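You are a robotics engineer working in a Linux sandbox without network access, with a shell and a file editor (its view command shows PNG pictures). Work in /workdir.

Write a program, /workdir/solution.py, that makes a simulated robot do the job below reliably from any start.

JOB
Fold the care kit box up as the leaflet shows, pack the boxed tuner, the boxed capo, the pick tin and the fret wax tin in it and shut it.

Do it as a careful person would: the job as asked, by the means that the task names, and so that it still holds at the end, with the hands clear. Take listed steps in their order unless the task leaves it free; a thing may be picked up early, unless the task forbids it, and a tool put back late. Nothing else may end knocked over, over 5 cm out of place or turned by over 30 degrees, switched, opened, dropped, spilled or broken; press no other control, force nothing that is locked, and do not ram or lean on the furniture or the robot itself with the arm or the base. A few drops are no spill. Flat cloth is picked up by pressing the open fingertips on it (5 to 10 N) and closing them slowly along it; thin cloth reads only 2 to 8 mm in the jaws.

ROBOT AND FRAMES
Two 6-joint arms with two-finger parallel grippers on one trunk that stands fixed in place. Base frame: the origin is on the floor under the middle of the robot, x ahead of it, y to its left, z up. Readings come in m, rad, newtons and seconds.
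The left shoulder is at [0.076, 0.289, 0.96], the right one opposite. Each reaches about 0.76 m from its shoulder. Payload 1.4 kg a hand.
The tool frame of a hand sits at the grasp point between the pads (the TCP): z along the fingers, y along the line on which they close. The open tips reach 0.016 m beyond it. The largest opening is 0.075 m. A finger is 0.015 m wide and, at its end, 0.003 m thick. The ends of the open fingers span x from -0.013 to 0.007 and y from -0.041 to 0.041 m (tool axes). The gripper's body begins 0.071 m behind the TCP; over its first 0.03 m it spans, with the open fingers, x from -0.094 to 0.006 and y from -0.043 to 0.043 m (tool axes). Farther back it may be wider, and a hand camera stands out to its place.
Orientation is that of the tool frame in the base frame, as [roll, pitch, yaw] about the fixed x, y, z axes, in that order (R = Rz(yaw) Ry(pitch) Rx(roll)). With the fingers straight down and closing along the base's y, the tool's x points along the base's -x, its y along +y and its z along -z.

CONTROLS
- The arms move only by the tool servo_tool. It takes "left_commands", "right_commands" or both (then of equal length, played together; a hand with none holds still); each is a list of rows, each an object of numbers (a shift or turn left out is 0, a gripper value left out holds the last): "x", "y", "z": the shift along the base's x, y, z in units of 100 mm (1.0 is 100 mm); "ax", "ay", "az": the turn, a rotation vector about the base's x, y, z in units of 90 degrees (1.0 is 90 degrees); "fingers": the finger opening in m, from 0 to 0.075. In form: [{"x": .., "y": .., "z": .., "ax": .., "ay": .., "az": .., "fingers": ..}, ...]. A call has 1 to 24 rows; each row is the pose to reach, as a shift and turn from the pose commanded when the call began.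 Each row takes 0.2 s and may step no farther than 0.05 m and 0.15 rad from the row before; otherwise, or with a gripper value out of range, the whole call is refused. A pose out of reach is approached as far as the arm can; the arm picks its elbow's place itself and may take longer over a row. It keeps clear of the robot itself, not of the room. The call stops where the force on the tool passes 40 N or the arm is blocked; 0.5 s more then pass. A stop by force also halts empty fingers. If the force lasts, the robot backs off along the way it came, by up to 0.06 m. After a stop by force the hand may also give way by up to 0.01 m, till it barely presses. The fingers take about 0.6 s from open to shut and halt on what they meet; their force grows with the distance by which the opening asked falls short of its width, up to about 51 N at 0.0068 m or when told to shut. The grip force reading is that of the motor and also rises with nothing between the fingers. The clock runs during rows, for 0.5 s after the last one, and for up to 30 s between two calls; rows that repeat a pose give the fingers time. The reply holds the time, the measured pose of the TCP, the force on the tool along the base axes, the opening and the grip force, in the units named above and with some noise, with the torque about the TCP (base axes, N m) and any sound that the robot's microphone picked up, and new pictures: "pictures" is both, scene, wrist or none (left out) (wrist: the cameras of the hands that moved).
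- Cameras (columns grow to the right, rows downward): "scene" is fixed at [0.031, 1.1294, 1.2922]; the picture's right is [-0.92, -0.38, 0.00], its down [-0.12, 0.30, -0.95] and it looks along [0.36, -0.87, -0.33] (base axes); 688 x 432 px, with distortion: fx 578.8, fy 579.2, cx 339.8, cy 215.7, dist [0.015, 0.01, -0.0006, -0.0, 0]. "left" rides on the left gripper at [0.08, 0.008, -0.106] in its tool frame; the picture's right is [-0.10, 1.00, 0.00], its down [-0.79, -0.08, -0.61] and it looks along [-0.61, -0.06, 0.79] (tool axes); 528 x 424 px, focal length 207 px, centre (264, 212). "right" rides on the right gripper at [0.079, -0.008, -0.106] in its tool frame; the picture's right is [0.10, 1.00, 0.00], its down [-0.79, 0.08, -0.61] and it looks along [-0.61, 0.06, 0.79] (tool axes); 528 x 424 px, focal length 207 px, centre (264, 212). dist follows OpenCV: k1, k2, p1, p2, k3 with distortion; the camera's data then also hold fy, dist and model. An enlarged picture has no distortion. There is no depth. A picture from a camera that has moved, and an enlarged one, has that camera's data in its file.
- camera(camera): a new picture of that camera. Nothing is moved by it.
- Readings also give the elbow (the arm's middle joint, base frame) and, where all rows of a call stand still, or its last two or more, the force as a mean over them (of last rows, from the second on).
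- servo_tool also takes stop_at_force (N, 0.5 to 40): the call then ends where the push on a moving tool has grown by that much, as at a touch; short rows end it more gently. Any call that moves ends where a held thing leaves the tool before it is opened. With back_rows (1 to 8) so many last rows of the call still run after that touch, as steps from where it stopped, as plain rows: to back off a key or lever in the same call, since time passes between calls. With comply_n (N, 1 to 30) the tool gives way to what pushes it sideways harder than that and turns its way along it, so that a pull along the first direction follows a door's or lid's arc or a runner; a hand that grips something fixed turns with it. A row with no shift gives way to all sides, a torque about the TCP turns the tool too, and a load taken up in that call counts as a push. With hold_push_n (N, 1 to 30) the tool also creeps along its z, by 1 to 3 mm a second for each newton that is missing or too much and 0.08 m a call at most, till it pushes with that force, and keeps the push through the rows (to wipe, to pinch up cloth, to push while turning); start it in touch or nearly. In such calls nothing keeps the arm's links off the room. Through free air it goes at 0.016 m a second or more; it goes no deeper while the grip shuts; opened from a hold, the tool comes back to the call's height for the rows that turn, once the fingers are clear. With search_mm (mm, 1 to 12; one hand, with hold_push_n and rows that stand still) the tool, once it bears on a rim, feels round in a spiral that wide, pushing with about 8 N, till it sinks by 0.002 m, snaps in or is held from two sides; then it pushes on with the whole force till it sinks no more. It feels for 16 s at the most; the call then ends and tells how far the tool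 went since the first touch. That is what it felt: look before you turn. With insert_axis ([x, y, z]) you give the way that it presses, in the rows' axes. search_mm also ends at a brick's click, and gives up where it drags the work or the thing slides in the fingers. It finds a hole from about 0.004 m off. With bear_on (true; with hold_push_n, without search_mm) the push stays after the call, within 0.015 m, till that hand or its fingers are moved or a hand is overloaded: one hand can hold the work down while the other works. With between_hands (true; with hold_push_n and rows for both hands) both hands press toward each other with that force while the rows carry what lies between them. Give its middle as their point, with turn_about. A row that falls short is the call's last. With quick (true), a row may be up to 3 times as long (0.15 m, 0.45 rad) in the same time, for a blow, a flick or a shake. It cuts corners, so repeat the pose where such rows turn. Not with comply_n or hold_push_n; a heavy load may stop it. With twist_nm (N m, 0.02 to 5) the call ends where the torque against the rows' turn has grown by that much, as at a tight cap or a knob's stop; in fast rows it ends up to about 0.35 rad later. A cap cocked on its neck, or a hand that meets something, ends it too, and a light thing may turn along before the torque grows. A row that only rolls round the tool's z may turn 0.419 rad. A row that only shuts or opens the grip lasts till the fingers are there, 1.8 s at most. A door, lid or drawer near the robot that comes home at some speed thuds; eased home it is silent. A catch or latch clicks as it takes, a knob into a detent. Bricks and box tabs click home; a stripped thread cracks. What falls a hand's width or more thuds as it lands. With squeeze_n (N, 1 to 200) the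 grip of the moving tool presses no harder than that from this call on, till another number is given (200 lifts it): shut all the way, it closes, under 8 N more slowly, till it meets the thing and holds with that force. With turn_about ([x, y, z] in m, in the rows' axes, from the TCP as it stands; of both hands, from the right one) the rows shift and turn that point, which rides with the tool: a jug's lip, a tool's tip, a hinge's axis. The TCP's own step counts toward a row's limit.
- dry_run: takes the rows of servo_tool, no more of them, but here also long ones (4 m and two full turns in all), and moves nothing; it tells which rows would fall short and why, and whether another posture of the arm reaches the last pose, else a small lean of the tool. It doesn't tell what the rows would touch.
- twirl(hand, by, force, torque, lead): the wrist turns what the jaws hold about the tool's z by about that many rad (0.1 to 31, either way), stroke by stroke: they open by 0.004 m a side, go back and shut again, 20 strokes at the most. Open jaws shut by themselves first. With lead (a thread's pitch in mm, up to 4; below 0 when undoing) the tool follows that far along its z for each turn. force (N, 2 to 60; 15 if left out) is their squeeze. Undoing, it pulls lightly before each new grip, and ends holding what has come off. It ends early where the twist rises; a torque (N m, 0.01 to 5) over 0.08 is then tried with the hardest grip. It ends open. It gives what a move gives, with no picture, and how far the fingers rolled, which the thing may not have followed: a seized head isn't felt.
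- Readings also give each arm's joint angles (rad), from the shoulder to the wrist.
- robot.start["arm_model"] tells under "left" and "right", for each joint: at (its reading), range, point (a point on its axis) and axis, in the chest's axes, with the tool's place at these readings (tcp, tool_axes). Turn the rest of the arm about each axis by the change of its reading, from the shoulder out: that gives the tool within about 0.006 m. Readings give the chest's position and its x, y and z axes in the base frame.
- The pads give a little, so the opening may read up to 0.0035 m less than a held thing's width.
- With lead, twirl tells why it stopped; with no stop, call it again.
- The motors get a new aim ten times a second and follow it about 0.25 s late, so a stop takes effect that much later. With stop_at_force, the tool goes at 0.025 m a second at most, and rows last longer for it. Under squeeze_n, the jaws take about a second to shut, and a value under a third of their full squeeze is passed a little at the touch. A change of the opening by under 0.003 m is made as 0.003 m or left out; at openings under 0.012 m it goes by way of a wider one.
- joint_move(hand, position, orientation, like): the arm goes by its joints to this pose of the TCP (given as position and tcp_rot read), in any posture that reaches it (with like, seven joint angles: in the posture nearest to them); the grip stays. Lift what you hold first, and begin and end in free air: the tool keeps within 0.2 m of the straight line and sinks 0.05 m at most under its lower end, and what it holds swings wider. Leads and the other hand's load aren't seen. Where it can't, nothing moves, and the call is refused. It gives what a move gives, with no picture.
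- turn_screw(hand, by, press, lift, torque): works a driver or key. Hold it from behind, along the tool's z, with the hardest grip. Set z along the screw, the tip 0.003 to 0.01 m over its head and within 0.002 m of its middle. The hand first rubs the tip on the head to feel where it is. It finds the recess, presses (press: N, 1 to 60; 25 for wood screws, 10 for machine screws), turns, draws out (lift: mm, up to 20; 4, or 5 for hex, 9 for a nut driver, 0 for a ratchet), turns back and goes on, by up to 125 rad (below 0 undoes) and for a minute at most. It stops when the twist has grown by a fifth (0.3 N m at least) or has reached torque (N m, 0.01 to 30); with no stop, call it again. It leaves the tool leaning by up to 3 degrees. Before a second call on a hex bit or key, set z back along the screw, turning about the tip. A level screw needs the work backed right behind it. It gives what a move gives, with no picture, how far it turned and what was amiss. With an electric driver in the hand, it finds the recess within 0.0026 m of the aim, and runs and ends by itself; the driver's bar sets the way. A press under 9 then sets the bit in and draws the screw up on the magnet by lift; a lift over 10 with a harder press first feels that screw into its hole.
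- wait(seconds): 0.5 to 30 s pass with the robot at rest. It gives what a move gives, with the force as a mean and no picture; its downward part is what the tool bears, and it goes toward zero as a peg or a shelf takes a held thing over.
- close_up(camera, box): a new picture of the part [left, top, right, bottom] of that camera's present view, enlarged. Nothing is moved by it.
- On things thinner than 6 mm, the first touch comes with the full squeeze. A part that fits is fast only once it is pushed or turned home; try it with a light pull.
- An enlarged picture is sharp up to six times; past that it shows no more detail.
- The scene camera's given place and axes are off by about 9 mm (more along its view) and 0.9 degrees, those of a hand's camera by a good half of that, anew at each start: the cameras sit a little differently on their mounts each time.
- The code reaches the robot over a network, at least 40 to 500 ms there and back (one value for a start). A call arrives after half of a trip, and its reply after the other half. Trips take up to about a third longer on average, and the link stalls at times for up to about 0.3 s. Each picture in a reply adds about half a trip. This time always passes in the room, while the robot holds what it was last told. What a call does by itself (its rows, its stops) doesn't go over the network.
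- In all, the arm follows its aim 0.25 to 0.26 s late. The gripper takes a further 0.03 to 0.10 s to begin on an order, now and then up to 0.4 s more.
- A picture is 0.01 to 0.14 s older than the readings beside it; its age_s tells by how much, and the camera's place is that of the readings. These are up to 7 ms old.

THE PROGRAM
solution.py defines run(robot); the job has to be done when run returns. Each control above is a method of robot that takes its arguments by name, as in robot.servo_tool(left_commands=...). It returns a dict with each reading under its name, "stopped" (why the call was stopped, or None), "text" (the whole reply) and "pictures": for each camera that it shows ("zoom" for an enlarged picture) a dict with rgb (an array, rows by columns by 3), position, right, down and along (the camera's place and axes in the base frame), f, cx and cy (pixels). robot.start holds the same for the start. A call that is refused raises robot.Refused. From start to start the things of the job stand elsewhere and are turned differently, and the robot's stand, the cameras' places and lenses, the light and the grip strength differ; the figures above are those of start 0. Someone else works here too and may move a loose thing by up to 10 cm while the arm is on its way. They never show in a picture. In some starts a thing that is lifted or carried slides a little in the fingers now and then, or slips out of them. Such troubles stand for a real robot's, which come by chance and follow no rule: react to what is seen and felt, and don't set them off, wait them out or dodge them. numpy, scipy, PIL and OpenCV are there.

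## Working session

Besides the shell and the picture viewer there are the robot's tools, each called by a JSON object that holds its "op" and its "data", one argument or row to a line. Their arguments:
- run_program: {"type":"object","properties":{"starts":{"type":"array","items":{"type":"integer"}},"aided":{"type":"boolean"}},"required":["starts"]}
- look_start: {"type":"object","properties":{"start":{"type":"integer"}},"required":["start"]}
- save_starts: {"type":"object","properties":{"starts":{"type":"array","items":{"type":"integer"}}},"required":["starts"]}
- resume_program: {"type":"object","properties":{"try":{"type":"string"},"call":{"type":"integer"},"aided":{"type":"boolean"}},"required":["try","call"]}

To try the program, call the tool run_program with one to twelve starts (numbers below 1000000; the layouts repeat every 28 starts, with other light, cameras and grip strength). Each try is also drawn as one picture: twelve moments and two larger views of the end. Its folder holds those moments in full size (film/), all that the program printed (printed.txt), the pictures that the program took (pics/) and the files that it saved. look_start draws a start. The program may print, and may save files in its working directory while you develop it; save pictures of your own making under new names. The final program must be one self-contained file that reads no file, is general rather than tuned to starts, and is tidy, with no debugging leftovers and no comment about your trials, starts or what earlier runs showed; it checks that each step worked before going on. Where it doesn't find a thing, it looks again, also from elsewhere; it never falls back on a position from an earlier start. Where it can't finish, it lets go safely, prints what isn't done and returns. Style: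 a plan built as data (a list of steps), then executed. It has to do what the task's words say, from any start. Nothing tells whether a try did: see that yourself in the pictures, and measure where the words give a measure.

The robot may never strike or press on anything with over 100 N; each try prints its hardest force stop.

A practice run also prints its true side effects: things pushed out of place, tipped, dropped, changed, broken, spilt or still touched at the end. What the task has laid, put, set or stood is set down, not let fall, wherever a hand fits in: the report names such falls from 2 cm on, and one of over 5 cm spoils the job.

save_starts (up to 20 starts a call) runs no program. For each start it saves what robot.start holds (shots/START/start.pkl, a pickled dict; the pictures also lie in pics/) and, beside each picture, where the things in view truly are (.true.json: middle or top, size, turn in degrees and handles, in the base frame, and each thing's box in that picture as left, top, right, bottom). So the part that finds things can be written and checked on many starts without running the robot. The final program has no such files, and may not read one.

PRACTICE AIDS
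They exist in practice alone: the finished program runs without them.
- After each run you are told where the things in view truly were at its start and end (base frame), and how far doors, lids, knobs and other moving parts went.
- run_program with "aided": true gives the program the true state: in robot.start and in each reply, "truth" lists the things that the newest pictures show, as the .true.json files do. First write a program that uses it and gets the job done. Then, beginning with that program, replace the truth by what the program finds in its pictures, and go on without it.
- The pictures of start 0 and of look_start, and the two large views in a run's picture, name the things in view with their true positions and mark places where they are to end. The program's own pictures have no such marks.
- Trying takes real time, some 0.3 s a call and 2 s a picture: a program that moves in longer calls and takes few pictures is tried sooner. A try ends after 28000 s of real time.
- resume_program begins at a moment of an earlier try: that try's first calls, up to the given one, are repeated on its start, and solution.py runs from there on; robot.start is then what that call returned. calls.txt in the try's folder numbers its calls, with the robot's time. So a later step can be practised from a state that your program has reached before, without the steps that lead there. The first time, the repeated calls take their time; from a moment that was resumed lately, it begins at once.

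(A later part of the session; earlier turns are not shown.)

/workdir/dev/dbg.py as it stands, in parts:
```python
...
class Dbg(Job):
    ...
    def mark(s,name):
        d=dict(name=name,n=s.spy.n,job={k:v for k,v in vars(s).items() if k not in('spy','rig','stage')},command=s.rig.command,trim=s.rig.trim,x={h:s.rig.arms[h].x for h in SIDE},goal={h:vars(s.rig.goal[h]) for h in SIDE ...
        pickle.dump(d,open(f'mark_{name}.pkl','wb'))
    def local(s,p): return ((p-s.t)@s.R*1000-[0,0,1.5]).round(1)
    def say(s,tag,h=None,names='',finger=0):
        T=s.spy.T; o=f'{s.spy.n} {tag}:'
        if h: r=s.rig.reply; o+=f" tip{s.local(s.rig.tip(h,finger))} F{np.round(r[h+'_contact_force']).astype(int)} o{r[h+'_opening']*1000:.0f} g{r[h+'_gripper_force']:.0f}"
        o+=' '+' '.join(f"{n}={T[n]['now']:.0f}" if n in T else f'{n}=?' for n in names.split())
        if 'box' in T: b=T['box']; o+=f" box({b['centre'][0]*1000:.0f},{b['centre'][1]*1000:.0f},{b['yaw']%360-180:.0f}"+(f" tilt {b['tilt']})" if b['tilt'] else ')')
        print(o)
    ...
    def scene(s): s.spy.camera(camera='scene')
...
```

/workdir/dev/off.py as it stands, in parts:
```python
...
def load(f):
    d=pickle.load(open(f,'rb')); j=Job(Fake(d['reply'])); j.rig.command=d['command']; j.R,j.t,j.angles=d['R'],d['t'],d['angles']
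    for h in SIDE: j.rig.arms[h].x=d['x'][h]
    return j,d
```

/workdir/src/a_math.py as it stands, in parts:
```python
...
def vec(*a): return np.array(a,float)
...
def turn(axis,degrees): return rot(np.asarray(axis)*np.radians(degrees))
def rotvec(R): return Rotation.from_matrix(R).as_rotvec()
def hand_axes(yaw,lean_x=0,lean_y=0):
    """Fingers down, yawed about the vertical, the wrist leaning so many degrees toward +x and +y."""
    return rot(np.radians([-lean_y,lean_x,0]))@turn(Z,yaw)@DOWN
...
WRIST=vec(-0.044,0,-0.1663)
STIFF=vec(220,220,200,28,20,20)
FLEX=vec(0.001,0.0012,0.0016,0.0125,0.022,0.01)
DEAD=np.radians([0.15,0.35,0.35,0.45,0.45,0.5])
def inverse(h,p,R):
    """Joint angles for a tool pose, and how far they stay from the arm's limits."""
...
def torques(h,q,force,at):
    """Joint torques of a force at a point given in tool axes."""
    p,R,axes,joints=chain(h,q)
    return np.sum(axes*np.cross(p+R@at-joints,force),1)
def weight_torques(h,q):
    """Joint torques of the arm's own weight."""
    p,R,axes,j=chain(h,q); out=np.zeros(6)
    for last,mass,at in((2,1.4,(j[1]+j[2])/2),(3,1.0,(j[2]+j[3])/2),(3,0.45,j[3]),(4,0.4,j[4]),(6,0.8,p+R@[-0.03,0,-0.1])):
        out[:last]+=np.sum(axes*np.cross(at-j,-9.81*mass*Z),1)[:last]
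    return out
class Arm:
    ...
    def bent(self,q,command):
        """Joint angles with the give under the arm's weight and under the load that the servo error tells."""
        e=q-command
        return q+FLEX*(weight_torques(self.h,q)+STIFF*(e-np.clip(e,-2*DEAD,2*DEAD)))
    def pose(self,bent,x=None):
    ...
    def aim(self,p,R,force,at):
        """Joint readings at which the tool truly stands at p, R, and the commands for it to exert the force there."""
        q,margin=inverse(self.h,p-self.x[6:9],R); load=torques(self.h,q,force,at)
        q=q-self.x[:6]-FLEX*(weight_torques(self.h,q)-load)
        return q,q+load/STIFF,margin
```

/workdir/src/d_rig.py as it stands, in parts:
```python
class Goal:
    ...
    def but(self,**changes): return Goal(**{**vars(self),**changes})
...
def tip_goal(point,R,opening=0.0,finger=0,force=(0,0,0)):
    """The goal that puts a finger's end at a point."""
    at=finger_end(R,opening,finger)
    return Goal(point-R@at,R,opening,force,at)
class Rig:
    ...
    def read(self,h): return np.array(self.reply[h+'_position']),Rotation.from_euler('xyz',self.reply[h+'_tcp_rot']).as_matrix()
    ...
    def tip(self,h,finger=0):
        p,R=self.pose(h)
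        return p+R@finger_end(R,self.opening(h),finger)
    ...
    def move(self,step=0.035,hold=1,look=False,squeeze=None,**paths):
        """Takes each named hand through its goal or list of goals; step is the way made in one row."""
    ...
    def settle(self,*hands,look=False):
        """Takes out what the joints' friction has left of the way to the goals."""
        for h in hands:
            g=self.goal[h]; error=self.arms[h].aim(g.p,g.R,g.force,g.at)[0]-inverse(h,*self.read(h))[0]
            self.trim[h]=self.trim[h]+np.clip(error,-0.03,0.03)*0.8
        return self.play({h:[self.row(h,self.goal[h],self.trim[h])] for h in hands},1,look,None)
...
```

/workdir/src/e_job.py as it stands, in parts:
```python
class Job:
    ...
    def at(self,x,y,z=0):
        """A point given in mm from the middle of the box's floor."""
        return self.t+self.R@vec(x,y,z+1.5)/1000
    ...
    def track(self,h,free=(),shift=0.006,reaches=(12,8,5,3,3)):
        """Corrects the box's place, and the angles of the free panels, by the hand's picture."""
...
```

```bash
cd /workdir; cat src/d_rig.py src/e_job.py; cat mk; cat dev/dbg.py dev/e21.py
```

```text
class Goal:
    """A true tool pose with an opening, and a force that the tool is to exert at a point in its own axes."""
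    def __init__(self,p,R,opening,force=(0,0,0),at=(0,0,TIP)):
        self.p,self.R,self.opening,self.force,self.at=np.array(p,float),R,opening,np.array(force,float),np.array(at,float)
    def but(self,**changes): return Goal(**{**vars(self),**changes})
    def shifted(self,d): return self.but(p=self.p+d)
    def toward(self,o,u):
        def mix(a,b): return a+(b-a)*u
        return Goal(mix(self.p,o.p),rot(rotvec(o.R@self.R.T)*u)@self.R,o.opening,mix(self.force,o.force),mix(self.at,o.at))
    def gap(self,o): return np.linalg.norm(o.p-self.p)+0.001*np.linalg.norm(o.force-self.force),np.linalg.norm(rotvec(o.R@self.R.T))
def finger_end(R,opening,finger):
    """In tool axes, the lowest spot on the end of one finger (+1 or -1 along the tool's y, 0 for the middle)."""
    return vec(-0.002-0.006*np.tanh(R[2,0]*12),finger*opening/2,TIP)
def tip_goal(point,R,opening=0.0,finger=0,force=(0,0,0)):
    """The goal that puts a finger's end at a point."""
    at=finger_end(R,opening,finger)
    return Goal(point-R@at,R,opening,force,at)
class Rig:
    """Both arms, moved and read in true coordinates."""
    def __init__(self,robot):
        self.robot,self.reply=robot,robot.start; self.arms={h:Arm(h) for h in SIDE}
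        self.command={h:self.read(h) for h in SIDE}; self.trim={h:np.zeros(6) for h in SIDE}
        self.goal={h:Goal(*self.pose(h),OPEN) for h in SIDE}
    def read(self,h): return np.array(self.reply[h+'_position']),Rotation.from_euler('xyz',self.reply[h+'_tcp_rot']).as_matrix()
    def opening(self,h): return self.reply[h+'_opening']
    def grip(self,h): return self.reply[h+'_gripper_force']
    def bent(self,h): return self.arms[h].bent(inverse(h,*self.read(h))[0],inverse(h,*self.command[h])[0])
    def pose(self,h): return self.arms[h].pose(self.bent(h))
    def tip(self,h,finger=0):
        p,R=self.pose(h)
        return p+R@finger_end(R,self.opening(h),finger)
    def view(self,h):
        """The hand camera's picture of the last reply, or else a new one."""
        pictures=self.reply.get('pictures') or {}
        picture=pictures[h] if h in pictures else self.robot.camera(camera=h)['pictures'][h]
        return View(self.arms[h],picture,self.read(h),self.bent(h),self.opening(h),(*self.pose(OTHER[h]),self.opening(OTHER[h])))
    def row(self,h,goal,trim):
        _,command,margin=self.arms[h].aim(goal.p,goal.R,goal.force,goal.at)
        if margin<0: raise Trouble(f'the {h} hand cannot reach {goal.p.round(3)}')
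        return (*chain(h,command+trim)[:2],goal.opening)
    def move(self,step=0.035,hold=1,look=False,squeeze=None,**paths):
        """Takes each named hand through its goal or list of goals; step is the way made in one row."""
        paths={h:[self.goal[h]]+(g if isinstance(g,list) else [g]) for h,g in paths.items()}; rows={h:[] for h in paths}
        for i in range(1,max(map(len,paths.values()))):
            legs={h:(g[min(i-1,len(g)-1)],g[min(i,len(g)-1)]) for h,g in paths.items()}
            n=max(1,*(int(np.ceil(max(a.gap(b)[0]/step,a.gap(b)[1]/min(0.13,step*8)))) for a,b in legs.values()))
            for h,(a,b) in legs.items():
                for j in range(1,n+1):
                    self.trim[h]=self.trim[h]*max(0,1-a.gap(b)[0]/n/0.03)
                    rows[h].append(self.row(h,a.toward(b,j/n),self.trim[h]))
        for h in paths: self.goal[h]=paths[h][-1]
        return self.play(rows,hold,look,squeeze)
    def settle(self,*hands,look=False):
        """Takes out what the joints' friction has left of the way to the goals."""
        for h in hands:
            g=self.goal[h]; error=self.arms[h].aim(g.p,g.R,g.force,g.at)[0]-inverse(h,*self.read(h))[0]
            self.trim[h]=self.trim[h]+np.clip(error,-0.03,0.03)*0.8
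        return self.play({h:[self.row(h,self.goal[h],self.trim[h])] for h in hands},1,look,None)
    def play(self,rows,hold,look,squeeze):
        """Sends rows of commanded poses, split where they step too far; tells whether they all ran."""
        last={h:(*self.command[h],None) for h in rows}; fine={h:[] for h in rows}
        for poses in zip(*rows.values()):
            legs={h:(Goal(*last[h]),Goal(*pose)) for h,pose in zip(rows,poses)}
            n=max(1,*(int(np.ceil(max(a.gap(b)[0]/0.048,a.gap(b)[1]/0.145))) for a,b in legs.values()))
            for h,(a,b) in legs.items(): fine[h]+=[a.toward(b,(j+1)/n) for j in range(n)]
            last=dict(zip(rows,poses))
        for goals in fine.values(): goals+=[goals[-1]]*hold
        count=max(map(len,fine.values()))
        for first in range(0,count,24):
            call={'pictures':'wrist'} if look and first+24>=count else {}
            if squeeze: call['squeeze_n']=squeeze
            for h,goals in fine.items():
                p,R=self.command[h]
                call[h+'_commands']=[dict(zip(('x','y','z','ax','ay','az','fingers'),map(float,np.r_[(g.p-p)*10,rotvec(g.R@R.T)*2/np.pi,np.clip(g.opening,0,OPEN)]))) for g in goals[first:first+24]]
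            self.reply=self.robot.servo_tool(**call)
            if self.reply['stopped'] or any('reach' in key for key in self.reply):
                for h in fine:
                    self.command[h]=self.read(h); self.trim[h]=np.zeros(6); self.goal[h]=Goal(*self.pose(h),self.goal[h].opening)
                raise Trouble(self.reply['stopped'] or 'an arm fell short of its path')
            for h,goals in fine.items(): g=goals[first:first+24][-1]; self.command[h]=(g.p,g.R)
def clearance(h,goal):
    """How far a goal keeps from the arm's limits and from the robot's platform; it is usable above zero."""
    q,margin=inverse(h,goal.p,goal.R); joints=chain(h,q)[3]; gaps=[margin-0.1]
    spots=[(goal.p+goal.R@c,r) for c,r in(((0.086,0,-0.115),0.03),((-0.044,0,-0.12),0.055),((-0.075,0.03,-0.07),0.045),((-0.075,-0.03,-0.07),0.045),((-0.01,0.03,-0.07),0.045),((-0.01,-0.03,-0.07),0.045))]
    for c,r in spots+[(joints[3],0.07),(joints[4],0.06),((joints[3]+joints[4])/2+(joints[3]-joints[4])*0,0.07)]:
        gaps.append(np.linalg.norm(np.maximum(vec(c[0]-0.162,abs(c[1])-0.43,c[2]-0.868),0))-r-0.012)
    return min(gaps)
def within_reach(h,goal):
    """The nearest usable goal on the way from this one to the middle of the arm's range."""
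    middle=vec(0.38,0.2*SIDE[h],goal.p[2])
    for u in np.linspace(0,1,21):
        g=goal.but(p=goal.p+(middle-goal.p)*u)
        if clearance(h,g)>0: return g
    return None
class Job:
    def __init__(self,robot):
        self.rig=Rig(robot); self.R,self.t=np.eye(3),vec(0,0,BOARD_Z+HALF); self.angles={}
    def at(self,x,y,z=0):
        """A point given in mm from the middle of the box's floor."""
        return self.t+self.R@vec(x,y,z+1.5)/1000
    def axes(self,yaw,lean_x=0,lean_y=0): return self.R@hand_axes(yaw,lean_x,lean_y)
    def park_goal(self,h): return Goal((0.34,0.42*SIDE[h],0.95),DOWN,OPEN)
    def park(self,*hands):
        self.rig.move(**{h:[self.rig.goal[h].but(p=vec(*self.rig.goal[h].p[:2],max(self.rig.goal[h].p[2],0.86)),force=(0,0,0)),self.park_goal(h)] for h in hands},step=0.045,hold=0)
    def find_blank(self):
        rig=self.rig
        score,x,y,yaw=max(search_blank(rig.view(h)) for h in SIDE)
        self.R,self.t=turn(Z,yaw),vec(x,y,BOARD_Z+HALF); shots=[]
        for h,s in SIDE.items():
            self.park(OTHER[h])
            for dx,dy,z,yaw,lean_x,lean_y in((0,0.05,0.92,0,0,0),(-0.02,-0.03,0.85,40,-20,-15),(0,0.13,0.85,0,-10,30),(-0.09,0.05,0.84,-70,15,10),(0.08,0,0.84,-90,-28,0),(0,0,0.87,-100,-5,20)):
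                goal=within_reach(h,Goal((x+dx,y-0.04+s*dy,z),hand_axes(s*yaw,lean_x,s*lean_y),OPEN))
                if goal is None: continue
                rig.move(**{h:goal},step=0.045,hold=2,look=True); view=rig.view(h)
                edges=align(view,panel_frames(self.R,self.t,{}),8)
                if edges: shots.append((view,edges,view.finger_edges()))
        place,miss=calibrate(rig.arms,shots,vec(x,y,np.degrees(rotvec(self.R)[2])))
        self.R,self.t=turn(Z,place[2]),vec(*place[:2],BOARD_Z+HALF)
        for h in SIDE: rig.goal[h]=Goal(*rig.pose(h),OPEN)
        print('calibrated',len(shots),place,miss)
        self.park('right')
    def track(self,h,free=(),shift=0.006,reaches=(12,8,5,3,3)):
        """Corrects the box's place, and the angles of the free panels, by the hand's picture."""
        view=self.rig.view(h); camera=view.camera(); hidden=view.hidden(); yaw=rotvec(self.R)[2]
        def state(x): return rot((yaw+x[2])*Z),self.t+vec(x[0],x[1],0),{**self.angles,**{n:self.angles.get(n,0)+a for n,a in zip(free,x[9:])}}
        sigma=np.r_[shift,shift,shift*7,[0.001]*3,[0.005]*3,[15]*len(free)]; x=np.zeros(len(sigma))
        for reach in reaches:
            names,points,seen,normals,sought=match_outline(view,camera.moved(x[3:9]),panel_frames(*state(x)),hidden,reach)
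            if len(names)<15: return 0
            x,r,spread=solve(lambda y:misses(camera.moved(y[3:9]),placed(panel_frames(*state(y)),names,points),seen,normals),x,sigma,reach/3,rounds=2)
        self.R,self.t,self.angles=state(x)
        self.note(view,camera.moved(x[3:9]))
        return np.sum(np.abs(r)<1.2)/sought
    def note(self,view,camera): pass
#!/bin/bash
# mk eN [try mark]: build solution.py; with try and mark, the program's state at that mark is put in
cd /workdir; cat src/*.py dev/dbg.py dev/$1.py > solution.py
if [ -n "$2" ]; then python3 - $2 $3 >> solution.py <<'P'
import sys,glob,pickle,base64
f=glob.glob(f'runs/{sys.argv[1]}*/mark_{sys.argv[2]}.pkl')[0]; b=open(f,'rb').read()
sys.stderr.write(f"resume {f.split('/')[1]} call {pickle.loads(b)['n']}\n")
print('RESUME=',repr(base64.b64encode(b).decode()))
P
fi
import json,pickle,base64,sys
np.set_printoptions(precision=4,suppress=True,linewidth=200)
SHORT={'care kit box':'box','right front ear':'NF','left front ear':'FF','right back ear':'NB','left back ear':'FB','right side':'N','left side':'F','front wall':'W','wall top':'T','inner wall':'I','back wall':'B','lid':'L','lid flap':'LF','right lid wing':'NW','left lid wing':'FW'}
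def truth(r): return {SHORT.get(t['name'][13:],SHORT.get(t['name'],t['name'])):t for t in r.get('truth',[])}
class Spy:
    def __init__(s,robot): s.r=robot; s.start=robot.start; s.Refused=robot.Refused; s.n=0; s.T=truth(robot.start); s.job=None
    def __getattr__(s,k):
        def call(**a):
            r=getattr(s.r,k)(**a); s.n+=1; s.T=truth(r) or s.T
            if s.job and 'clock' in r: open('log.jsonl','a').write(json.dumps({'n':s.n,**{k:v for k,v in r.items() if k not in('pictures','text','truth')}})+'\n')
            return r
        return call
class Dbg(Job):
    def __init__(s,robot):
        s.spy=Spy(robot); Job.__init__(s,s.spy); s.spy.job=s; s.stage=None
        if 'RESUME' in globals():
            d=pickle.loads(base64.b64decode(RESUME)); s.spy.n=d['n']; s.stage=d['name']; vars(s).update(d['job']); s.rig.command=d['command']; s.rig.trim=d['trim']
            for h in SIDE: s.rig.arms[h].x=d['x'][h]; s.rig.goal[h]=Goal(**d['goal'][h])
    def mark(s,name):
        d=dict(name=name,n=s.spy.n,job={k:v for k,v in vars(s).items() if k not in('spy','rig','stage')},command=s.rig.command,trim=s.rig.trim,x={h:s.rig.arms[h].x for h in SIDE},goal={h:vars(s.rig.goal[h]) for h in SIDE})
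        pickle.dump(d,open(f'mark_{name}.pkl','wb'))
    def local(s,p): return ((p-s.t)@s.R*1000-[0,0,1.5]).round(1)
    def say(s,tag,h=None,names='',finger=0):
        T=s.spy.T; o=f'{s.spy.n} {tag}:'
        if h: r=s.rig.reply; o+=f" tip{s.local(s.rig.tip(h,finger))} F{np.round(r[h+'_contact_force']).astype(int)} o{r[h+'_opening']*1000:.0f} g{r[h+'_gripper_force']:.0f}"
        o+=' '+' '.join(f"{n}={T[n]['now']:.0f}" if n in T else f'{n}=?' for n in names.split())
        if 'box' in T: b=T['box']; o+=f" box({b['centre'][0]*1000:.0f},{b['centre'][1]*1000:.0f},{b['yaw']%360-180:.0f}"+(f" tilt {b['tilt']})" if b['tilt'] else ')')
        print(o)
    def cheat(s):
        T=s.spy.T
        for n in PANELS:
            if n in T: s.angles[n]=T[n]['now']
    def keep(s,h,tag=''):
        pickle.dump(dict(h=h,tag=tag,reply={k:v for k,v in s.rig.reply.items()},command=s.rig.command,x={k:a.x for k,a in s.rig.arms.items()},R=s.R,t=s.t,angles=dict(s.angles),goal=vars(s.rig.goal[h])),open(f'keep_{s.spy.n:03d}.pkl','wb'))
    def scene(s): s.spy.camera(camera='scene')
    def note(s,view,camera):
        im=view.rgb[...,::-1].copy()
        for n,(R,t) in panel_frames(s.R,s.t,s.angles).items():
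            P=(PANELS[n].points+Z*HALF*np.sign((camera.t-t)@R[:,2]))@R.T+t
            for u in camera.pixels(P[camera.local(P)[:,2]>0.03]): cv2.circle(im,tuple(np.clip(np.round(u),-9,9999).astype(int).tolist()),0,(255,0,255),-1)
        cv2.imwrite(f'fit_{s.spy.n:03d}_{view.arm.h[0]}.png',im)
def run(robot):
    j=Dbg(robot); rig=j.rig; h='left'; y=40; ly=22
    def G(t,g,x,z=0,F=0): return tip_goal(j.at(x,y,z),j.R@turn(Y,-t)@hand_axes(-90,0,ly),g,-1,(0,0,-F))
    rig.move(left=[G(0,.072,70,60),G(-2,.072,70,12)],look=True); print(j.track(h),j.t,np.degrees(rotvec(j.R)))
    rig.move(left=G(-2,.072,70,6)); rig.settle(h); j.say('over',h,'F',-1)
    rig.move(left=G(-2,.072,70,0,20),step=0.006,hold=2,look=True); j.say('press',h,'F',-1); print(j.local(rig.tip(h,1)))
    rig.move(left=rig.goal[h].but(opening=0.03),squeeze=7,hold=5,look=True); j.say('grip',h,'F',-1); print(j.local(rig.tip(h,1)))
    for t in (2,5,9,13,17,21,25,30,35,40,45,50):
        x=j.local(rig.tip(h,-1))[0] if t==2 else x
        rig.move(left=G(t,rig.opening(h),x,0,16).but(opening=0.03),hold=1,look=True); j.say(f't{t}',h,'F',-1)
        if t in(25,): j.mark('t25')
    j.mark('t50'); j.scene()
    rig.move(left=G(50,rig.opening(h),x-8,8).but(opening=0.075),hold=2,look=True); j.say('open',h,'F',-1)
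    rig.move(left=G(20,0.075,x-30,50),hold=2,look=True); j.say('away',h,'F',-1); j.mark('away')
    j.spy.wait(seconds=20); j.scene(); j.say('later',None,'F')
```

View /workdir/start0/pics/000_scene.png

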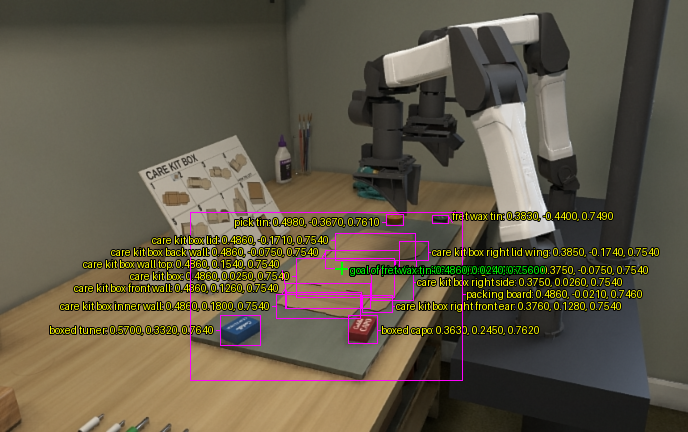

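```bash
cd /workdir; ls runs; ls pics | head -30; ls runs/025*/ runs/025*/pics | head -80; cat runs/025*/printed.txt; python3 -c "
import json
d=json.load(open('shots/0/pics/000_scene.true.json'))
for t in (d if isinstance(d,list) else d.get('things',d)): print(json.dumps(t)[:420])
"
```

```text
002_start4
003_start7
004_start8
005_start8
006_start8
007_start7
008_start8
009_start8
010_start8
011_start8
012_start7
013_start7
014_start7
015_start7
016_start7
017_start7
018_start7
019_start7
020_start7
021_start7
022_start8
023_start1
023_start10
023_start7
024_start10
025_start10
026_start10
runs/025_start10/:
calls.txt
film
film.png
fit_016_l.png
log.jsonl
mark_away.pkl
mark_t25.pkl
mark_t50.pkl
pics
printed.txt
solution.py

runs/025_start10/pics:
023_left.json
023_left.png
027_left.json
027_left.png
028_left.json
028_left.png
030_left.json
030_left.png
031_left.json
031_left.png
032_left.json
032_left.png
033_left.json
033_left.png
034_left.json
034_left.png
036_left.json
036_left.png
037_left.json
037_left.png
038_left.json
038_left.png
039_left.json
039_left.png
040_left.json
040_left.png
042_left.json
042_left.png
043_left.json
043_left.png
044_scene.json
044_scene.png
045_left.json
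045_left.png
046_left.json
046_left.png
049_scene.json
049_scene.png
0.9090909090909091 [0.4187 0.02   0.7545] [0.     0.     2.6815]
18 over: tip[69.6 40.4  6.6] F[-6  1  1] o72 g0 F=0 box(423,15,2)
19 press: tip[62.5 43.1 -7.7] F[-4  1 29] o72 g0 F=0 box(423,15,2)
[134.   42.9 -12.6]
20 grip: tip[65.1 42.9 -8.5] F[-4  1 28] o66 g5 F=0 box(425,15,2)
[131.1  42.8 -12.9]
21 t2: tip[65.9 40.1 -5.3] F[ 2  2 25] o63 g15 F=7 box(425,15,2)
22 t5: tip[69.9 40.2 -5.8] F[ 3  2 26] o60 g15 F=12 box(425,15,2)
23 t9: tip[73.4 39.3 -5.2] F[ 2  2 25] o57 g13 F=16 box(425,15,2)
24 t13: tip[75.9 38.5 -4.7] F[ 2  2 24] o55 g11 F=22 box(425,15,2)
25 t17: tip[76.4 38.  -3.8] F[ 0  1 23] o54 g8 F=27 box(425,15,2)
26 t21: tip[76.8 37.  -3. ] F[ 1  1 22] o54 g6 F=32 box(425,15,2)
27 t25: tip[82.  36.  -0.5] F[-2  1 19] o41 g0 F=12 box(423,15,2)
28 t30: tip[83.6 34.8  1.3] F[ 3  0 14] o30 g0 F=12 box(424,15,2)
29 t35: tip[80.4 35.4  2. ] F[ 6 -1 11] o30 g0 F=12 box(422,15,2)
30 t40: tip[75.9 35.5  2.5] F[ 5  0 12] o30 g0 F=12 box(419,14,3)
31 t45: tip[71.4 35.4  3.5] F[ 4  0 11] o30 g0 F=12 box(416,14,3)
32 t50: tip[68.9 36.6  2.7] F[ 4  0 12] o30 g0 F=12 box(415,14,3)
34 open: tip[53.5 38.1  1. ] F[ 1  1 -2] o75 g0 F=12 box(405,11,5)
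35 away: tip[36.9 41.1 51.9] F[-6  3  1] o75 g0 F=12 box(405,10,5)
37 later: F=12 box(405,10,5)
{"name": "care kit box", "centre": [0.486, 0.025, 0.754], "size": [0.173, 0.153, 0.003], "yaw": 180.0, "tilt": 0, "foot_top_z": [0.753, 0.756], "box": [296, 258, 394, 297]}
{"name": "boxed tuner", "centre": [0.57, 0.332, 0.764], "size": [0.06, 0.042, 0.022], "yaw": 77.0, "tilt": 0, "foot_top_z": [0.753, 0.775], "box": [220, 315, 260, 345]}
{"name": "care kit box inside", "top": [0.486, 0.024, 0.756], "size": [0.146, 0.116], "yaw": 180.0}
{"name": "boxed capo", "centre": [0.363, 0.245, 0.762], "size": [0.066, 0.036, 0.018], "yaw": -86.0, "tilt": 0, "foot_top_z": [0.753, 0.771], "box": [348, 315, 377, 343]}
{"name": "pick tin", "centre": [0.498, -0.367, 0.761], "size": [0.048, 0.048, 0.017], "yaw": -17.0, "tilt": 0, "foot_top_z": [0.753, 0.77], "box": [386, 214, 403, 225]}
{"name": "fret wax tin", "centre": [0.383, -0.44, 0.749], "size": [0.044, 0.044, 0.018], "yaw": 115.0, "tilt": 0, "foot_top_z": [0.74, 0.758], "box": [432, 215, 448, 223]}
{"name": "care kit box right front ear", "centre": [0.376, 0.128, 0.754], "handles": [[0.38, 0.151, 0.754]], "moves": "turns", "axis": [1.0, 0.0, 0.0], "pivot": [0.375, 0.099, 0.754], "now": -0.0, "shut_open": [90.0, 0.0], "box": [362, 295, 392, 312]}
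{"name": "care kit box right side", "centre": [0.375, 0.026, 0.754], "moves": "turns", "axis": [0.0, 1.0, 0.0], "pivot": [0.399, 0.026, 0.754], "now": 0.0, "shut_open": [90.0, 0.0], "box": [371, 269, 413, 300]}
{"name": "care kit box front wall", "centre": [0.486, 0.126, 0.754], "moves": "turns", "axis": [1.0, 0.0, 0.0], "pivot": [0.486, 0.102, 0.754], "now": -0.0, "shut_open": [90.0, 0.0], "box": [285, 283, 370, 308]}
{"name": "care kit box right lid wing", "centre": [0.385, -0.174, 0.754], "handles": [[0.372, -0.185, 0.754]], "moves": "turns", "axis": [0.0, 1.0, 0.0], "pivot": [0.404, -0.171, 0.754], "now": 0.0, "shut_open": [90.0, 0.0], "box": [399, 241, 428, 260]}
{"name": "care kit box right back ear", "centre": [0.375, -0.075, 0.754], "handles": [[0.379, -0.095, 0.754]], "moves": "turns", "axis": [-1.0, 0.0, 0.0], "pivot": [0.375, -0.048, 0.754], "now": 0.0, "shut_open": [90.0, 0.0], "box": [395, 260, 416, 271]}
{"name": "care kit box wall top", "centre": [0.486, 0.154, 0.754], "moves": "turns", "axis": [1.0, 0.0, 0.0], "pivot": [0.486, 0.15, 0.754], "now": -0.0, "shut_open": [90.0, 0.0], "box": [286, 292, 361, 308]}
{"name": "care kit box inner wall", "centre": [0.486, 0.18, 0.754], "handles": [[0.486, 0.196, 0.754]], "moves": "turns", "axis": [1.0, 0.0, 0.0], "pivot": [0.486, 0.157, 0.754], "now": 0.0, "shut_open": [90.0, 0.0], "box": [276, 294, 360, 318]}
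{"name": "packing board", "centre": [0.486, -0.021, 0.746], "size": [0.78, 0.34, 0.013], "yaw": -90.0, "tilt": 0, "foot_top_z": [0.74, 0.753], "box": [190, 212, 462, 380]}
{"name": "care kit box lid", "centre": [0.486, -0.171, 0.754], "moves": "turns", "axis": [-1.0, 0.0, 0.0], "pivot": [0.486, -0.099, 0.754], "now": 0.0, "shut_open": [90.0, 0.0], "box": [335, 233, 415, 260]}
{"name": "care kit box back wall", "centre": [0.486, -0.075, 0.754], "moves": "turns", "axis": [-1.0, 0.0, 0.0], "pivot": [0.486, -0.051, 0.754], "now": -0.0, "shut_open": [90.0, 0.0], "box": [325, 250, 399, 268]}
```

```bash
cd /workdir; python3 - <<'P'
import re
s=open('src/a_math.py').read()
s=s.replace("STIFF=vec(220,220,200,28,20,20)","STIFF=vec(300,345,350,25,14,14)\nGIVE=vec(0.28,0.46,0.24,0.18,0.05,0.23)")
s=s.replace("return q+FLEX*(weight_torques(self.h,q)+STIFF*(e-np.clip(e,-2*DEAD,2*DEAD)))","return q+FLEX*weight_torques(self.h,q)+GIVE*(e-np.clip(e,-DEAD,DEAD))")
s=s.replace("""q,margin=inverse(self.h,p-self.x[6:9],R); load=torques(self.h,q,force,at)
        q=q-self.x[:6]-FLEX*(weight_torques(self.h,q)-load)
        return q,q+load/STIFF,margin""","""q,margin=inverse(self.h,p-self.x[6:9],R); lead=torques(self.h,q,force,at)/STIFF
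        q=q-self.x[:6]-FLEX*weight_torques(self.h,q)+GIVE*lead
        return q,q+lead,margin""")
open('src/a_math.py','w').write(s)
s=open('src/d_rig.py').read()
s=s.replace("+(joints[3]-joints[4])*0","")
open('src/d_rig.py','w').write(s)
P
cat > dev/e23.py <<'P'
def run(robot):
    j=Dbg(robot); rig=j.rig; h='left'; y=40; ly=22; L=48; C=86.5
    def G(t,g,x,z=0,F=0): return tip_goal(j.at(x,y,z),j.R@turn(Y,-t)@hand_axes(-90,0,ly),g,-1,(0,0,-F))
    def gap(x,t,a): return ((C-x)*np.cos(np.radians(t))+L*np.cos(np.radians(a-t)))/1000
    def flap(x,t,up):
        return t+np.degrees(np.arcsin(np.clip((up+(C-x)*np.sin(np.radians(t)))/L,-1,1)))
    x=68
    rig.move(left=[G(0,.073,x,60),G(-2,.073,x,12)],look=True); print(j.track(h),j.t,np.degrees(rotvec(j.R)))
    rig.move(left=G(-2,.073,x,6)); rig.settle(h); j.say('over',h,'F',-1)
    rest=0
    for stage,top in enumerate((24,24,24)):
        rig.move(left=G(-2,.073,x,0,20),step=0.006,hold=2,look=True); j.say('press',h,'F',-1); print(j.local(rig.tip(h,1)))
        up=L*np.sin(np.radians(rest+2))+0.5
        g=gap(x,-2,rest)
        rig.move(left=G(-2,g,x,0,20).but(opening=g-0.008),squeeze=4,hold=5,look=True); j.say('grip',h,'F',-1); print(g)
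        for t in np.arange(4,top+1,5):
            a=flap(x,t,up); g=gap(x,t,a)
            rig.move(left=G(t,g,x,0,20).but(opening=g-0.008),hold=1,look=True); j.say(f't{t} a{a:.0f} g{g*1000:.0f}',h,'F',-1)
        rig.move(left=G(t,0.073,x,0,14),hold=2,look=True); j.say('open',h,'F',-1)
        j.mark(f's{stage}')
        rest=j.spy.T['F']['now']
    j.scene()
P
./mk e23 024 cal
```

```text
resume 024_start10 call 15
```

{"op": "resume_program", "data": {
  "try": "024_start10",
  "call": 15,
  "aided": true
}}

```text
start 10: the program ran to its end; ended at 80 s after 28 calls; force stops 0; side effects: care box is still touched; picture: runs/027_start10/film.png
truly, at the start (base frame, m): care kit box middle [0.423, 0.015, 0.754], turned -178.0 degrees; boxed tuner middle [0.451, 0.339, 0.764], turned 111.0 degrees; care kit box inside top [0.423, 0.014, 0.756], turned -178.0 degrees; boxed capo middle [0.307, 0.292, 0.762], turned -53.0 degrees; pick tin middle [0.38, -0.401, 0.761], turned 11.0 degrees; fret wax tin middle [0.298, -0.387, 0.762], turned -26.0 degrees; care kit box right front ear middle [0.309, 0.114, 0.754], turned to -0.0 degrees (shut 90.0, open 0.0); care kit box right lid wing middle [0.329, -0.187, 0.754], turned to 0.0 degrees (shut 90.0, open 0.0); care kit box lid middle [0.429, -0.181, 0.754], turned to 0.0 degrees (shut 90.0, open 0.0); care kit box right back ear middle [0.316, -0.088, 0.754], turned to 0.0 degrees (shut 90.0, open 0.0); care kit box wall top middle [0.419, 0.143, 0.754], turned to -0.0 degrees (shut 90.0, open 0.0); care kit box inner wall middle [0.418, 0.17, 0.754], turned to 0.0 degrees (shut 90.0, open 0.0); care kit box front wall middle [0.42, 0.116, 0.754], turned to -0.0 degrees (shut 90.0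, open 0.0); care kit box back wall middle [0.426, -0.085, 0.754], turned to -0.0 degrees (shut 90.0, open 0.0); care kit box lid flap middle [0.432, -0.272, 0.754], turned to 0.0 degrees (shut 90.0, open 0.0); care kit box right side middle [0.313, 0.012, 0.754], turned to 0.0 degrees (shut 90.0, open 0.0)
truly, at the end (base frame, m): care kit box middle [0.424, 0.015, 0.754], turned -178.0 degrees; boxed tuner middle [0.451, 0.339, 0.764], turned 111.0 degrees; care kit box inside top [0.424, 0.014, 0.756], turned -178.0 degrees; boxed capo middle [0.307, 0.292, 0.762], turned -53.0 degrees; pick tin middle [0.379, -0.401, 0.761], turned 11.0 degrees; fret wax tin middle [0.298, -0.387, 0.762], turned -26.0 degrees; care kit box left side middle [0.535, 0.018, 0.758], turned to 7.9 degrees (shut 90.0, open 0.0); care kit box left front ear middle [0.532, 0.121, 0.758], turned to 0.0 degrees (shut 90.0, open 0.0); care kit box front wall middle [0.421, 0.116, 0.755], turned to 0.1 degrees (shut 90.0, open 0.0); care kit box wall top middle [0.421, 0.143, 0.755], turned to -0.0 degrees (shut 90.0, open 0.0); packing board middle [0.425, -0.031, 0.746], turned -88.0 degrees; care kit box left back ear middle [0.537, -0.082, 0.758], turned to 0.0 degrees (shut 90.0, open 0.0); care kit box inner wall middle [0.42, 0.17, 0.755], turned to -0.0 degrees (shut 90.0, open 0.0); care kit box back wall middle [0.427, -0.086, 0.755], turned to 0.0 degrees (shut 90.0, open 0.0); care kit box right side middle [0.314, 0.012, 0.754], turned to -0.0 degrees (shut 90.0, open 0.0); care kit box right front ear middle [0.311, 0.114, 0.755], turned to 0.0 degrees (shut 90.0, open 0.0)
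truly, parts that move: care kit box right front ear turns from 90 (shut) to 0 (open) degrees: -0 at the start, -0 to -0 on the way, 0 at the end; care kit box right lid wing turns from 90 (shut) to 0 (open) degrees: 0 at the start, 0 to 0 on the way, 0 at the end; care kit box lid turns from 90 (shut) to 0 (open) degrees: 0 at the start, 0 to 0 on the way, 0 at the end; care kit box right back ear turns from 90 (shut) to 0 (open) degrees: 0 at the start, 0 to 0 on the way, 0 at the end; care kit box wall top turns from 90 (shut) to 0 (open) degrees: -0 at the start, -0 to -0 on the way, -0 at the end; care kit box inner wall turns from 90 (shut) to 0 (open) degrees: 0 at the start, 0 to 0 on the way, -0 at the end; care kit box front wall turns from 90 (shut) to 0 (open) degrees: -0 at the start, -0 to 0.1 on the way, 0.1 at the end; care kit box back wall turns from 90 (shut) to 0 (open) degrees: -0 at the start, -0 to 0.1 on the way, 0 at the end
0.8785046728971962 [0.4181 0.0199 0.7545] [0.     0.     2.6597]
18 over: tip[66.8 40.5  7.5] F[-5  3  2] o75 g0 F=0 box(423,15,2)
19 press: tip[66.2 42.3 -1.9] F[-1  1 24] o75 g0 F=0 box(423,15,2)
[141.   42.3  -4.9]
20 grip: tip[65.9 41.3 -2.5] F[-4  3 23] o68 g2 F=0 box(424,15,2)
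0.06645948999676986
21 t4 a8 g66: tip[69.  40.1 -1.9] F[ 0  1 26] o63 g14 F=8 box(424,15,2)
22 t9 a15 g66: tip[72.2 40.  -2.5] F[ 0  2 24] o59 g12 F=14 box(424,15,2)
23 t14 a22 g65: tip[74.8 39.  -1.3] F[ 1  1 23] o57 g10 F=21 box(424,15,2)
24 t19 a29 g65: tip[74.8 38.7 -1. ] F[-1  2 23] o56 g7 F=26 box(424,15,2)
25 t24 a36 g64: tip[74.3 38.1 -0.4] F[-3  2 23] o55 g0 F=7 box(424,15,2)
26 open: tip[74.6 38.5 -1. ] F[-3  2 15] o72 g0 F=7 box(424,15,2)
27 press: tip[76.6 40.6 -1.6] F[-1  1 22] o72 g0 F=7 box(424,15,2)
[149.   41.4  -1.7]
28 grip: tip[75.  40.3 -2.4] F[ 2  0 23] o58 g3 F=7 box(424,15,2)
0.06594903659010956
29 t4 a15 g66: tip[74.7 39.6 -1.5] F[ 3  1 22] o57 g2 F=14 box(424,15,2)
30 t9 a22 g65: tip[74.7 39.4 -1.6] F[ 1  1 22] o57 g1 F=19 box(424,15,2)
31 t14 a29 g64: tip[74.8 39.1 -1. ] F[ 0  0 21] o57 g0 F=8 box(424,15,2)
32 t19 a36 g63: tip[74.9 38.6 -0.6] F[ 1  1 20] o56 g0 F=8 box(424,15,2)
33 t24 a42 g62: tip[74.9 37.9 -0.3] F[-2  0 21] o55 g0 F=8 box(424,15,2)
34 open: tip[76.  39.6 -0.3] F[-2  1 12] o72 g0 F=8 box(424,15,2)
35 press: tip[77.2 40.5 -1.5] F[ 0  1 21] o72 g0 F=8 box(424,15,2)
[149.6  41.2  -1.6]
36 grip: tip[76.6 39.6 -1.3] F[-1  2 21] o58 g4 F=8 box(424,15,2)
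0.06581654007923751
37 t4 a16 g65: tip[76.2 39.4 -0.9] F[ 2  0 20] o57 g2 F=14 box(424,15,2)
38 t9 a23 g65: tip[75.9 39.2 -0.6] F[ 2  1 20] o57 g2 F=20 box(424,15,2)
39 t14 a30 g64: tip[75.5 39.  -0.6] F[ 2  1 21] o57 g2 F=23 box(424,15,2)
40 t19 a37 g63: tip[77.5 38.1 -0.5] F[ 2  0 19] o54 g7 F=27 box(424,15,2)
41 t24 a44 g62: tip[77.3 37.4 -0.4] F[ 1  1 18] o52 g0 F=8 box(424,15,2)
42 open: tip[77.2 38.5 -0.1] F[-1  1 10] o73 g0 F=8 box(424,15,2)
```

```bash
cd /workdir; cat > dev/e23.py <<'P'
def run(robot):
    j=Dbg(robot); rig=j.rig; h='left'; y=40; ly=22; L=48; C=86.5
    def G(t,g,x,z=0,F=0): return tip_goal(j.at(x,y,z),j.R@turn(Y,-t)@hand_axes(-90,0,ly),g,-1,(0,0,-F))
    def gap(x,t,a): return ((C-x)*np.cos(np.radians(t))+L*np.cos(np.radians(a-t)))/1000
    def flap(x,t,up):
        return t+np.degrees(np.arcsin(np.clip((up+(C-x)*np.sin(np.radians(t)))/L,-1,1)))
    x=68
    rig.move(left=[G(0,.073,x,60),G(-2,.073,x,12)],look=True); print(j.track(h),j.t,np.degrees(rotvec(j.R)))
    rest=0
    for stage,top in enumerate((18,30,30,30)):
        rig.move(left=G(-2,.073,x,6)); rig.settle(h); j.say('over',h,'F',-1)
        rig.move(left=G(-2,.073,x,0,20),step=0.006,hold=1)
        up=L*np.sin(np.radians(rest+2))+0.5
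        g=gap(x,-2,rest)
        path=[G(-2,g,x,0,20).but(opening=0.02)]*6
        for t in np.linspace(2,top,6):
            a=flap(x,t,up); g=gap(x,t,a); path.append(G(t,g,x,0,20).but(opening=0.02))
        rig.move(left=path,squeeze=7,hold=1,look=True); j.say(f't{t} a{a:.0f} g{g*1000:.0f}',h,'F',-1)
        j.spy.wait(seconds=1); 
        rig.move(left=path[-1],hold=5,look=True); j.say('held',h,'F',-1)
        rig.move(left=G(t,0.073,x-3,0,10),hold=2,look=True); j.say('open',h,'F',-1)
        j.mark(f's{stage}')
        rest=j.spy.T['F']['now']
    j.scene()
P
./mk e23 024 cal
```

```text
resume 024_start10 call 15
```

{"op": "resume_program", "data": {
  "try": "024_start10",
  "call": 15,
  "aided": true
}}

```text
start 10: the program ran to its end; ended at 94 s after 30 calls; force stops 0; side effects: care box is still touched; picture: runs/028_start10/film.png
truly, at the start (base frame, m): care kit box middle [0.423, 0.015, 0.754], turned -178.0 degrees; boxed tuner middle [0.451, 0.339, 0.764], turned 111.0 degrees; care kit box inside top [0.423, 0.014, 0.756], turned -178.0 degrees; boxed capo middle [0.307, 0.292, 0.762], turned -53.0 degrees; pick tin middle [0.38, -0.401, 0.761], turned 11.0 degrees; fret wax tin middle [0.298, -0.387, 0.762], turned -26.0 degrees; care kit box right front ear middle [0.309, 0.114, 0.754], turned to -0.0 degrees (shut 90.0, open 0.0); care kit box right lid wing middle [0.329, -0.187, 0.754], turned to 0.0 degrees (shut 90.0, open 0.0); care kit box lid middle [0.429, -0.181, 0.754], turned to 0.0 degrees (shut 90.0, open 0.0); care kit box right back ear middle [0.316, -0.088, 0.754], turned to 0.0 degrees (shut 90.0, open 0.0); care kit box wall top middle [0.419, 0.143, 0.754], turned to -0.0 degrees (shut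 90.0, open 0.0); care kit box inner wall middle [0.418, 0.17, 0.754], turned to 0.0 degrees (shut 90.0, open 0.0); care kit box front wall middle [0.42, 0.116, 0.754], turned to -0.0 degrees (shut 90.0, open 0.0); care kit box back wall middle [0.426, -0.085, 0.754], turned to -0.0 degrees (shut 90.0, open 0.0); care kit box lid flap middle [0.432, -0.272, 0.754], turned to 0.0 degrees (shut 90.0, open 0.0); care kit box right side middle [0.313, 0.012, 0.754], turned to 0.0 degrees (shut 90.0, open 0.0)
truly, at the end (base frame, m): care kit box middle [0.442, 0.013, 0.754], turned 179.0 degrees; boxed tuner middle [0.451, 0.339, 0.764], turned 111.0 degrees; care kit box inside top [0.442, 0.012, 0.756], turned 179.0 degrees; boxed capo middle [0.307, 0.292, 0.762], turned -53.0 degrees; pick tin middle [0.38, -0.401, 0.761], turned 11.0 degrees; fret wax tin middle [0.298, -0.387, 0.762], turned -26.0 degrees; care kit box left front ear middle [0.554, 0.114, 0.756], turned to 1.0 degrees (shut 90.0, open 0.0); care kit box left side middle [0.553, 0.011, 0.756], turned to 2.8 degrees (shut 90.0, open 0.0); care kit box front wall middle [0.444, 0.114, 0.755], turned to 0.1 degrees (shut 90.0, open 0.0); care kit box wall top middle [0.444, 0.141, 0.755], turned to -0.0 degrees (shut 90.0, open 0.0); care kit box inner wall middle [0.445, 0.168, 0.755], turned to -0.0 degrees (shut 90.0, open 0.0); packing board middle [0.425, -0.031, 0.746], turned -88.0 degrees; care kit box left back ear middle [0.551, -0.089, 0.756], turned to 0.1 degrees (shut 90.0, open 0.0); care kit box back wall middle [0.44, -0.088, 0.754], turned to 0.0 degrees (shut 90.0, open 0.0); care kit box right front ear middle [0.334, 0.118, 0.755], turned to 0.0 degrees (shut 90.0, open 0.0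); care kit box right side middle [0.331, 0.015, 0.754], turned to 0.0 degrees (shut 90.0, open 0.0)
truly, parts that move: care kit box right front ear turns from 90 (shut) to 0 (open) degrees: -0 at the start, -0 to -0 on the way, 0 at the end; care kit box right lid wing turns from 90 (shut) to 0 (open) degrees: 0 at the start, 0 to 0 on the way, 0 at the end; care kit box lid turns from 90 (shut) to 0 (open) degrees: 0 at the start, 0 to 0 on the way, 0 at the end; care kit box right back ear turns from 90 (shut) to 0 (open) degrees: 0 at the start, 0 to 0.1 on the way, 0.1 at the end; care kit box wall top turns from 90 (shut) to 0 (open) degrees: -0 at the start, -0 to -0 on the way, -0 at the end; care kit box inner wall turns from 90 (shut) to 0 (open) degrees: 0 at the start, 0 to 0 on the way, -0 at the end; care kit box front wall turns from 90 (shut) to 0 (open) degrees: -0 at the start, -0 to 0.1 on the way, 0.1 at the end; care kit box back wall turns from 90 (shut) to 0 (open) degrees: -0 at the start, -0 to 0.1 on the way, 0 at the end
0.8785046728971962 [0.4181 0.0199 0.7545] [0.     0.     2.6597]
18 over: tip[66.4 41.3  5.8] F[ 3 -2  1] o75 g0 F=0 box(423,15,2)
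20 t18.0 a27 g65: tip[71.1 41.8 -0.5] F[-4  2 23] o42 g0 F=3 box(425,15,2)
22 held: tip[74.4 43.3 -1.3] F[-6  1 23] o20 g0 F=3 box(427,16,1)
23 open: tip[72.2 39.1 -1.4] F[-1  0 12] o72 g0 F=3 box(428,16,1)
25 over: tip[65.3 41.8  1.9] F[ 6 -3  0] o73 g1 F=0 box(429,14,1)
27 t30.0 a47 g62: tip[72.8 41.7  1.1] F[-4  2 19] o33 g0 F=3 box(431,15,1)
29 held: tip[75.3 42.4  1. ] F[-4  1 17] o19 g0 F=3 box(432,15,1)
30 open: tip[73.1 39.8 -0.2] F[0 0 8] o72 g0 F=3 box(432,15,1)
32 over: tip[66.9 39.8  7.6] F[ 0 -1  1] o73 g0 F=3 box(435,13,0)
34 t30.0 a47 g62: tip[75.  41.5  0.8] F[-3 -1 17] o19 g0 F=3 box(438,14,0)
36 held: tip[74.9 41.4  0.7] F[-4  0 16] o19 g0 F=3 box(438,14,0)
37 open: tip[73.5 39.7 -0.2] F[ 3 -1  6] o72 g0 F=3 box(439,14,0)
39 over: tip[66.4 41.   7.3] F[-7  2  1] o72 g0 F=3 box(439,13,-1)
41 t30.0 a47 g62: tip[73.5 41.   0.1] F[-3  1 20] o36 g0 F=3 box(440,13,-1)
43 held: tip[76.6 42.   0.2] F[-4  0 17] o19 g0 F=3 box(442,13,-1)
44 open: tip[74.4 39.1 -0.5] F[0 1 5] o72 g0 F=3 box(442,13,-1)
```

```bash
cd /workdir; cat > dev/e24.py <<'P'
def run(robot):
    j=Dbg(robot); rig=j.rig; h='left'; y=40; ly=22; L=48; C=86.5
    def G(t,g,x,z=0,F=0): return tip_goal(j.at(x,y,z),j.R@turn(Y,-t)@hand_axes(-90,0,ly),g,-1,(0,0,-F))
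    def W(n):
        o=[]
        for i in range(n):
            r=j.spy.wait(seconds=0.5); o.append(f"{r['clock']:.1f}:{r[h+'_opening']*1000:.1f}/{r[h+'_gripper_force']:.1f}")
        print('   ',' '.join(o))
    def S(tag): r=rig.reply; print(tag,f"{r['clock']:.1f}:{r[h+'_opening']*1000:.1f}/{r[h+'_gripper_force']:.1f}",j.local(rig.tip(h,-1)),j.local(rig.tip(h,1)),np.round(r[h+'_contact_force']))
    x=68
    rig.move(left=[G(0,.073,x,60),G(-2,.073,x,12)],look=True); print(j.track(h),j.t,np.degrees(rotvec(j.R)))
    rig.move(left=G(-2,.073,x,6)); rig.settle(h)
    rig.move(left=G(-2,.073,x,0,20),step=0.006,hold=1); S('press'); j.mark('press')
    rig.move(left=G(-2,.0665,x,0,20).but(opening=0.0),squeeze=4,hold=0); S('grip'); W(6)
    for t in (4,10,16):
        rig.move(left=G(t,.0665,x,0,20).but(opening=0.0),hold=0); S(f't{t}'); W(5)
    rig.move(left=rig.goal[h],look=True); j.say('end',h,'F',-1)
P
./mk e24 024 cal
```

```text
resume 024_start10 call 15
```

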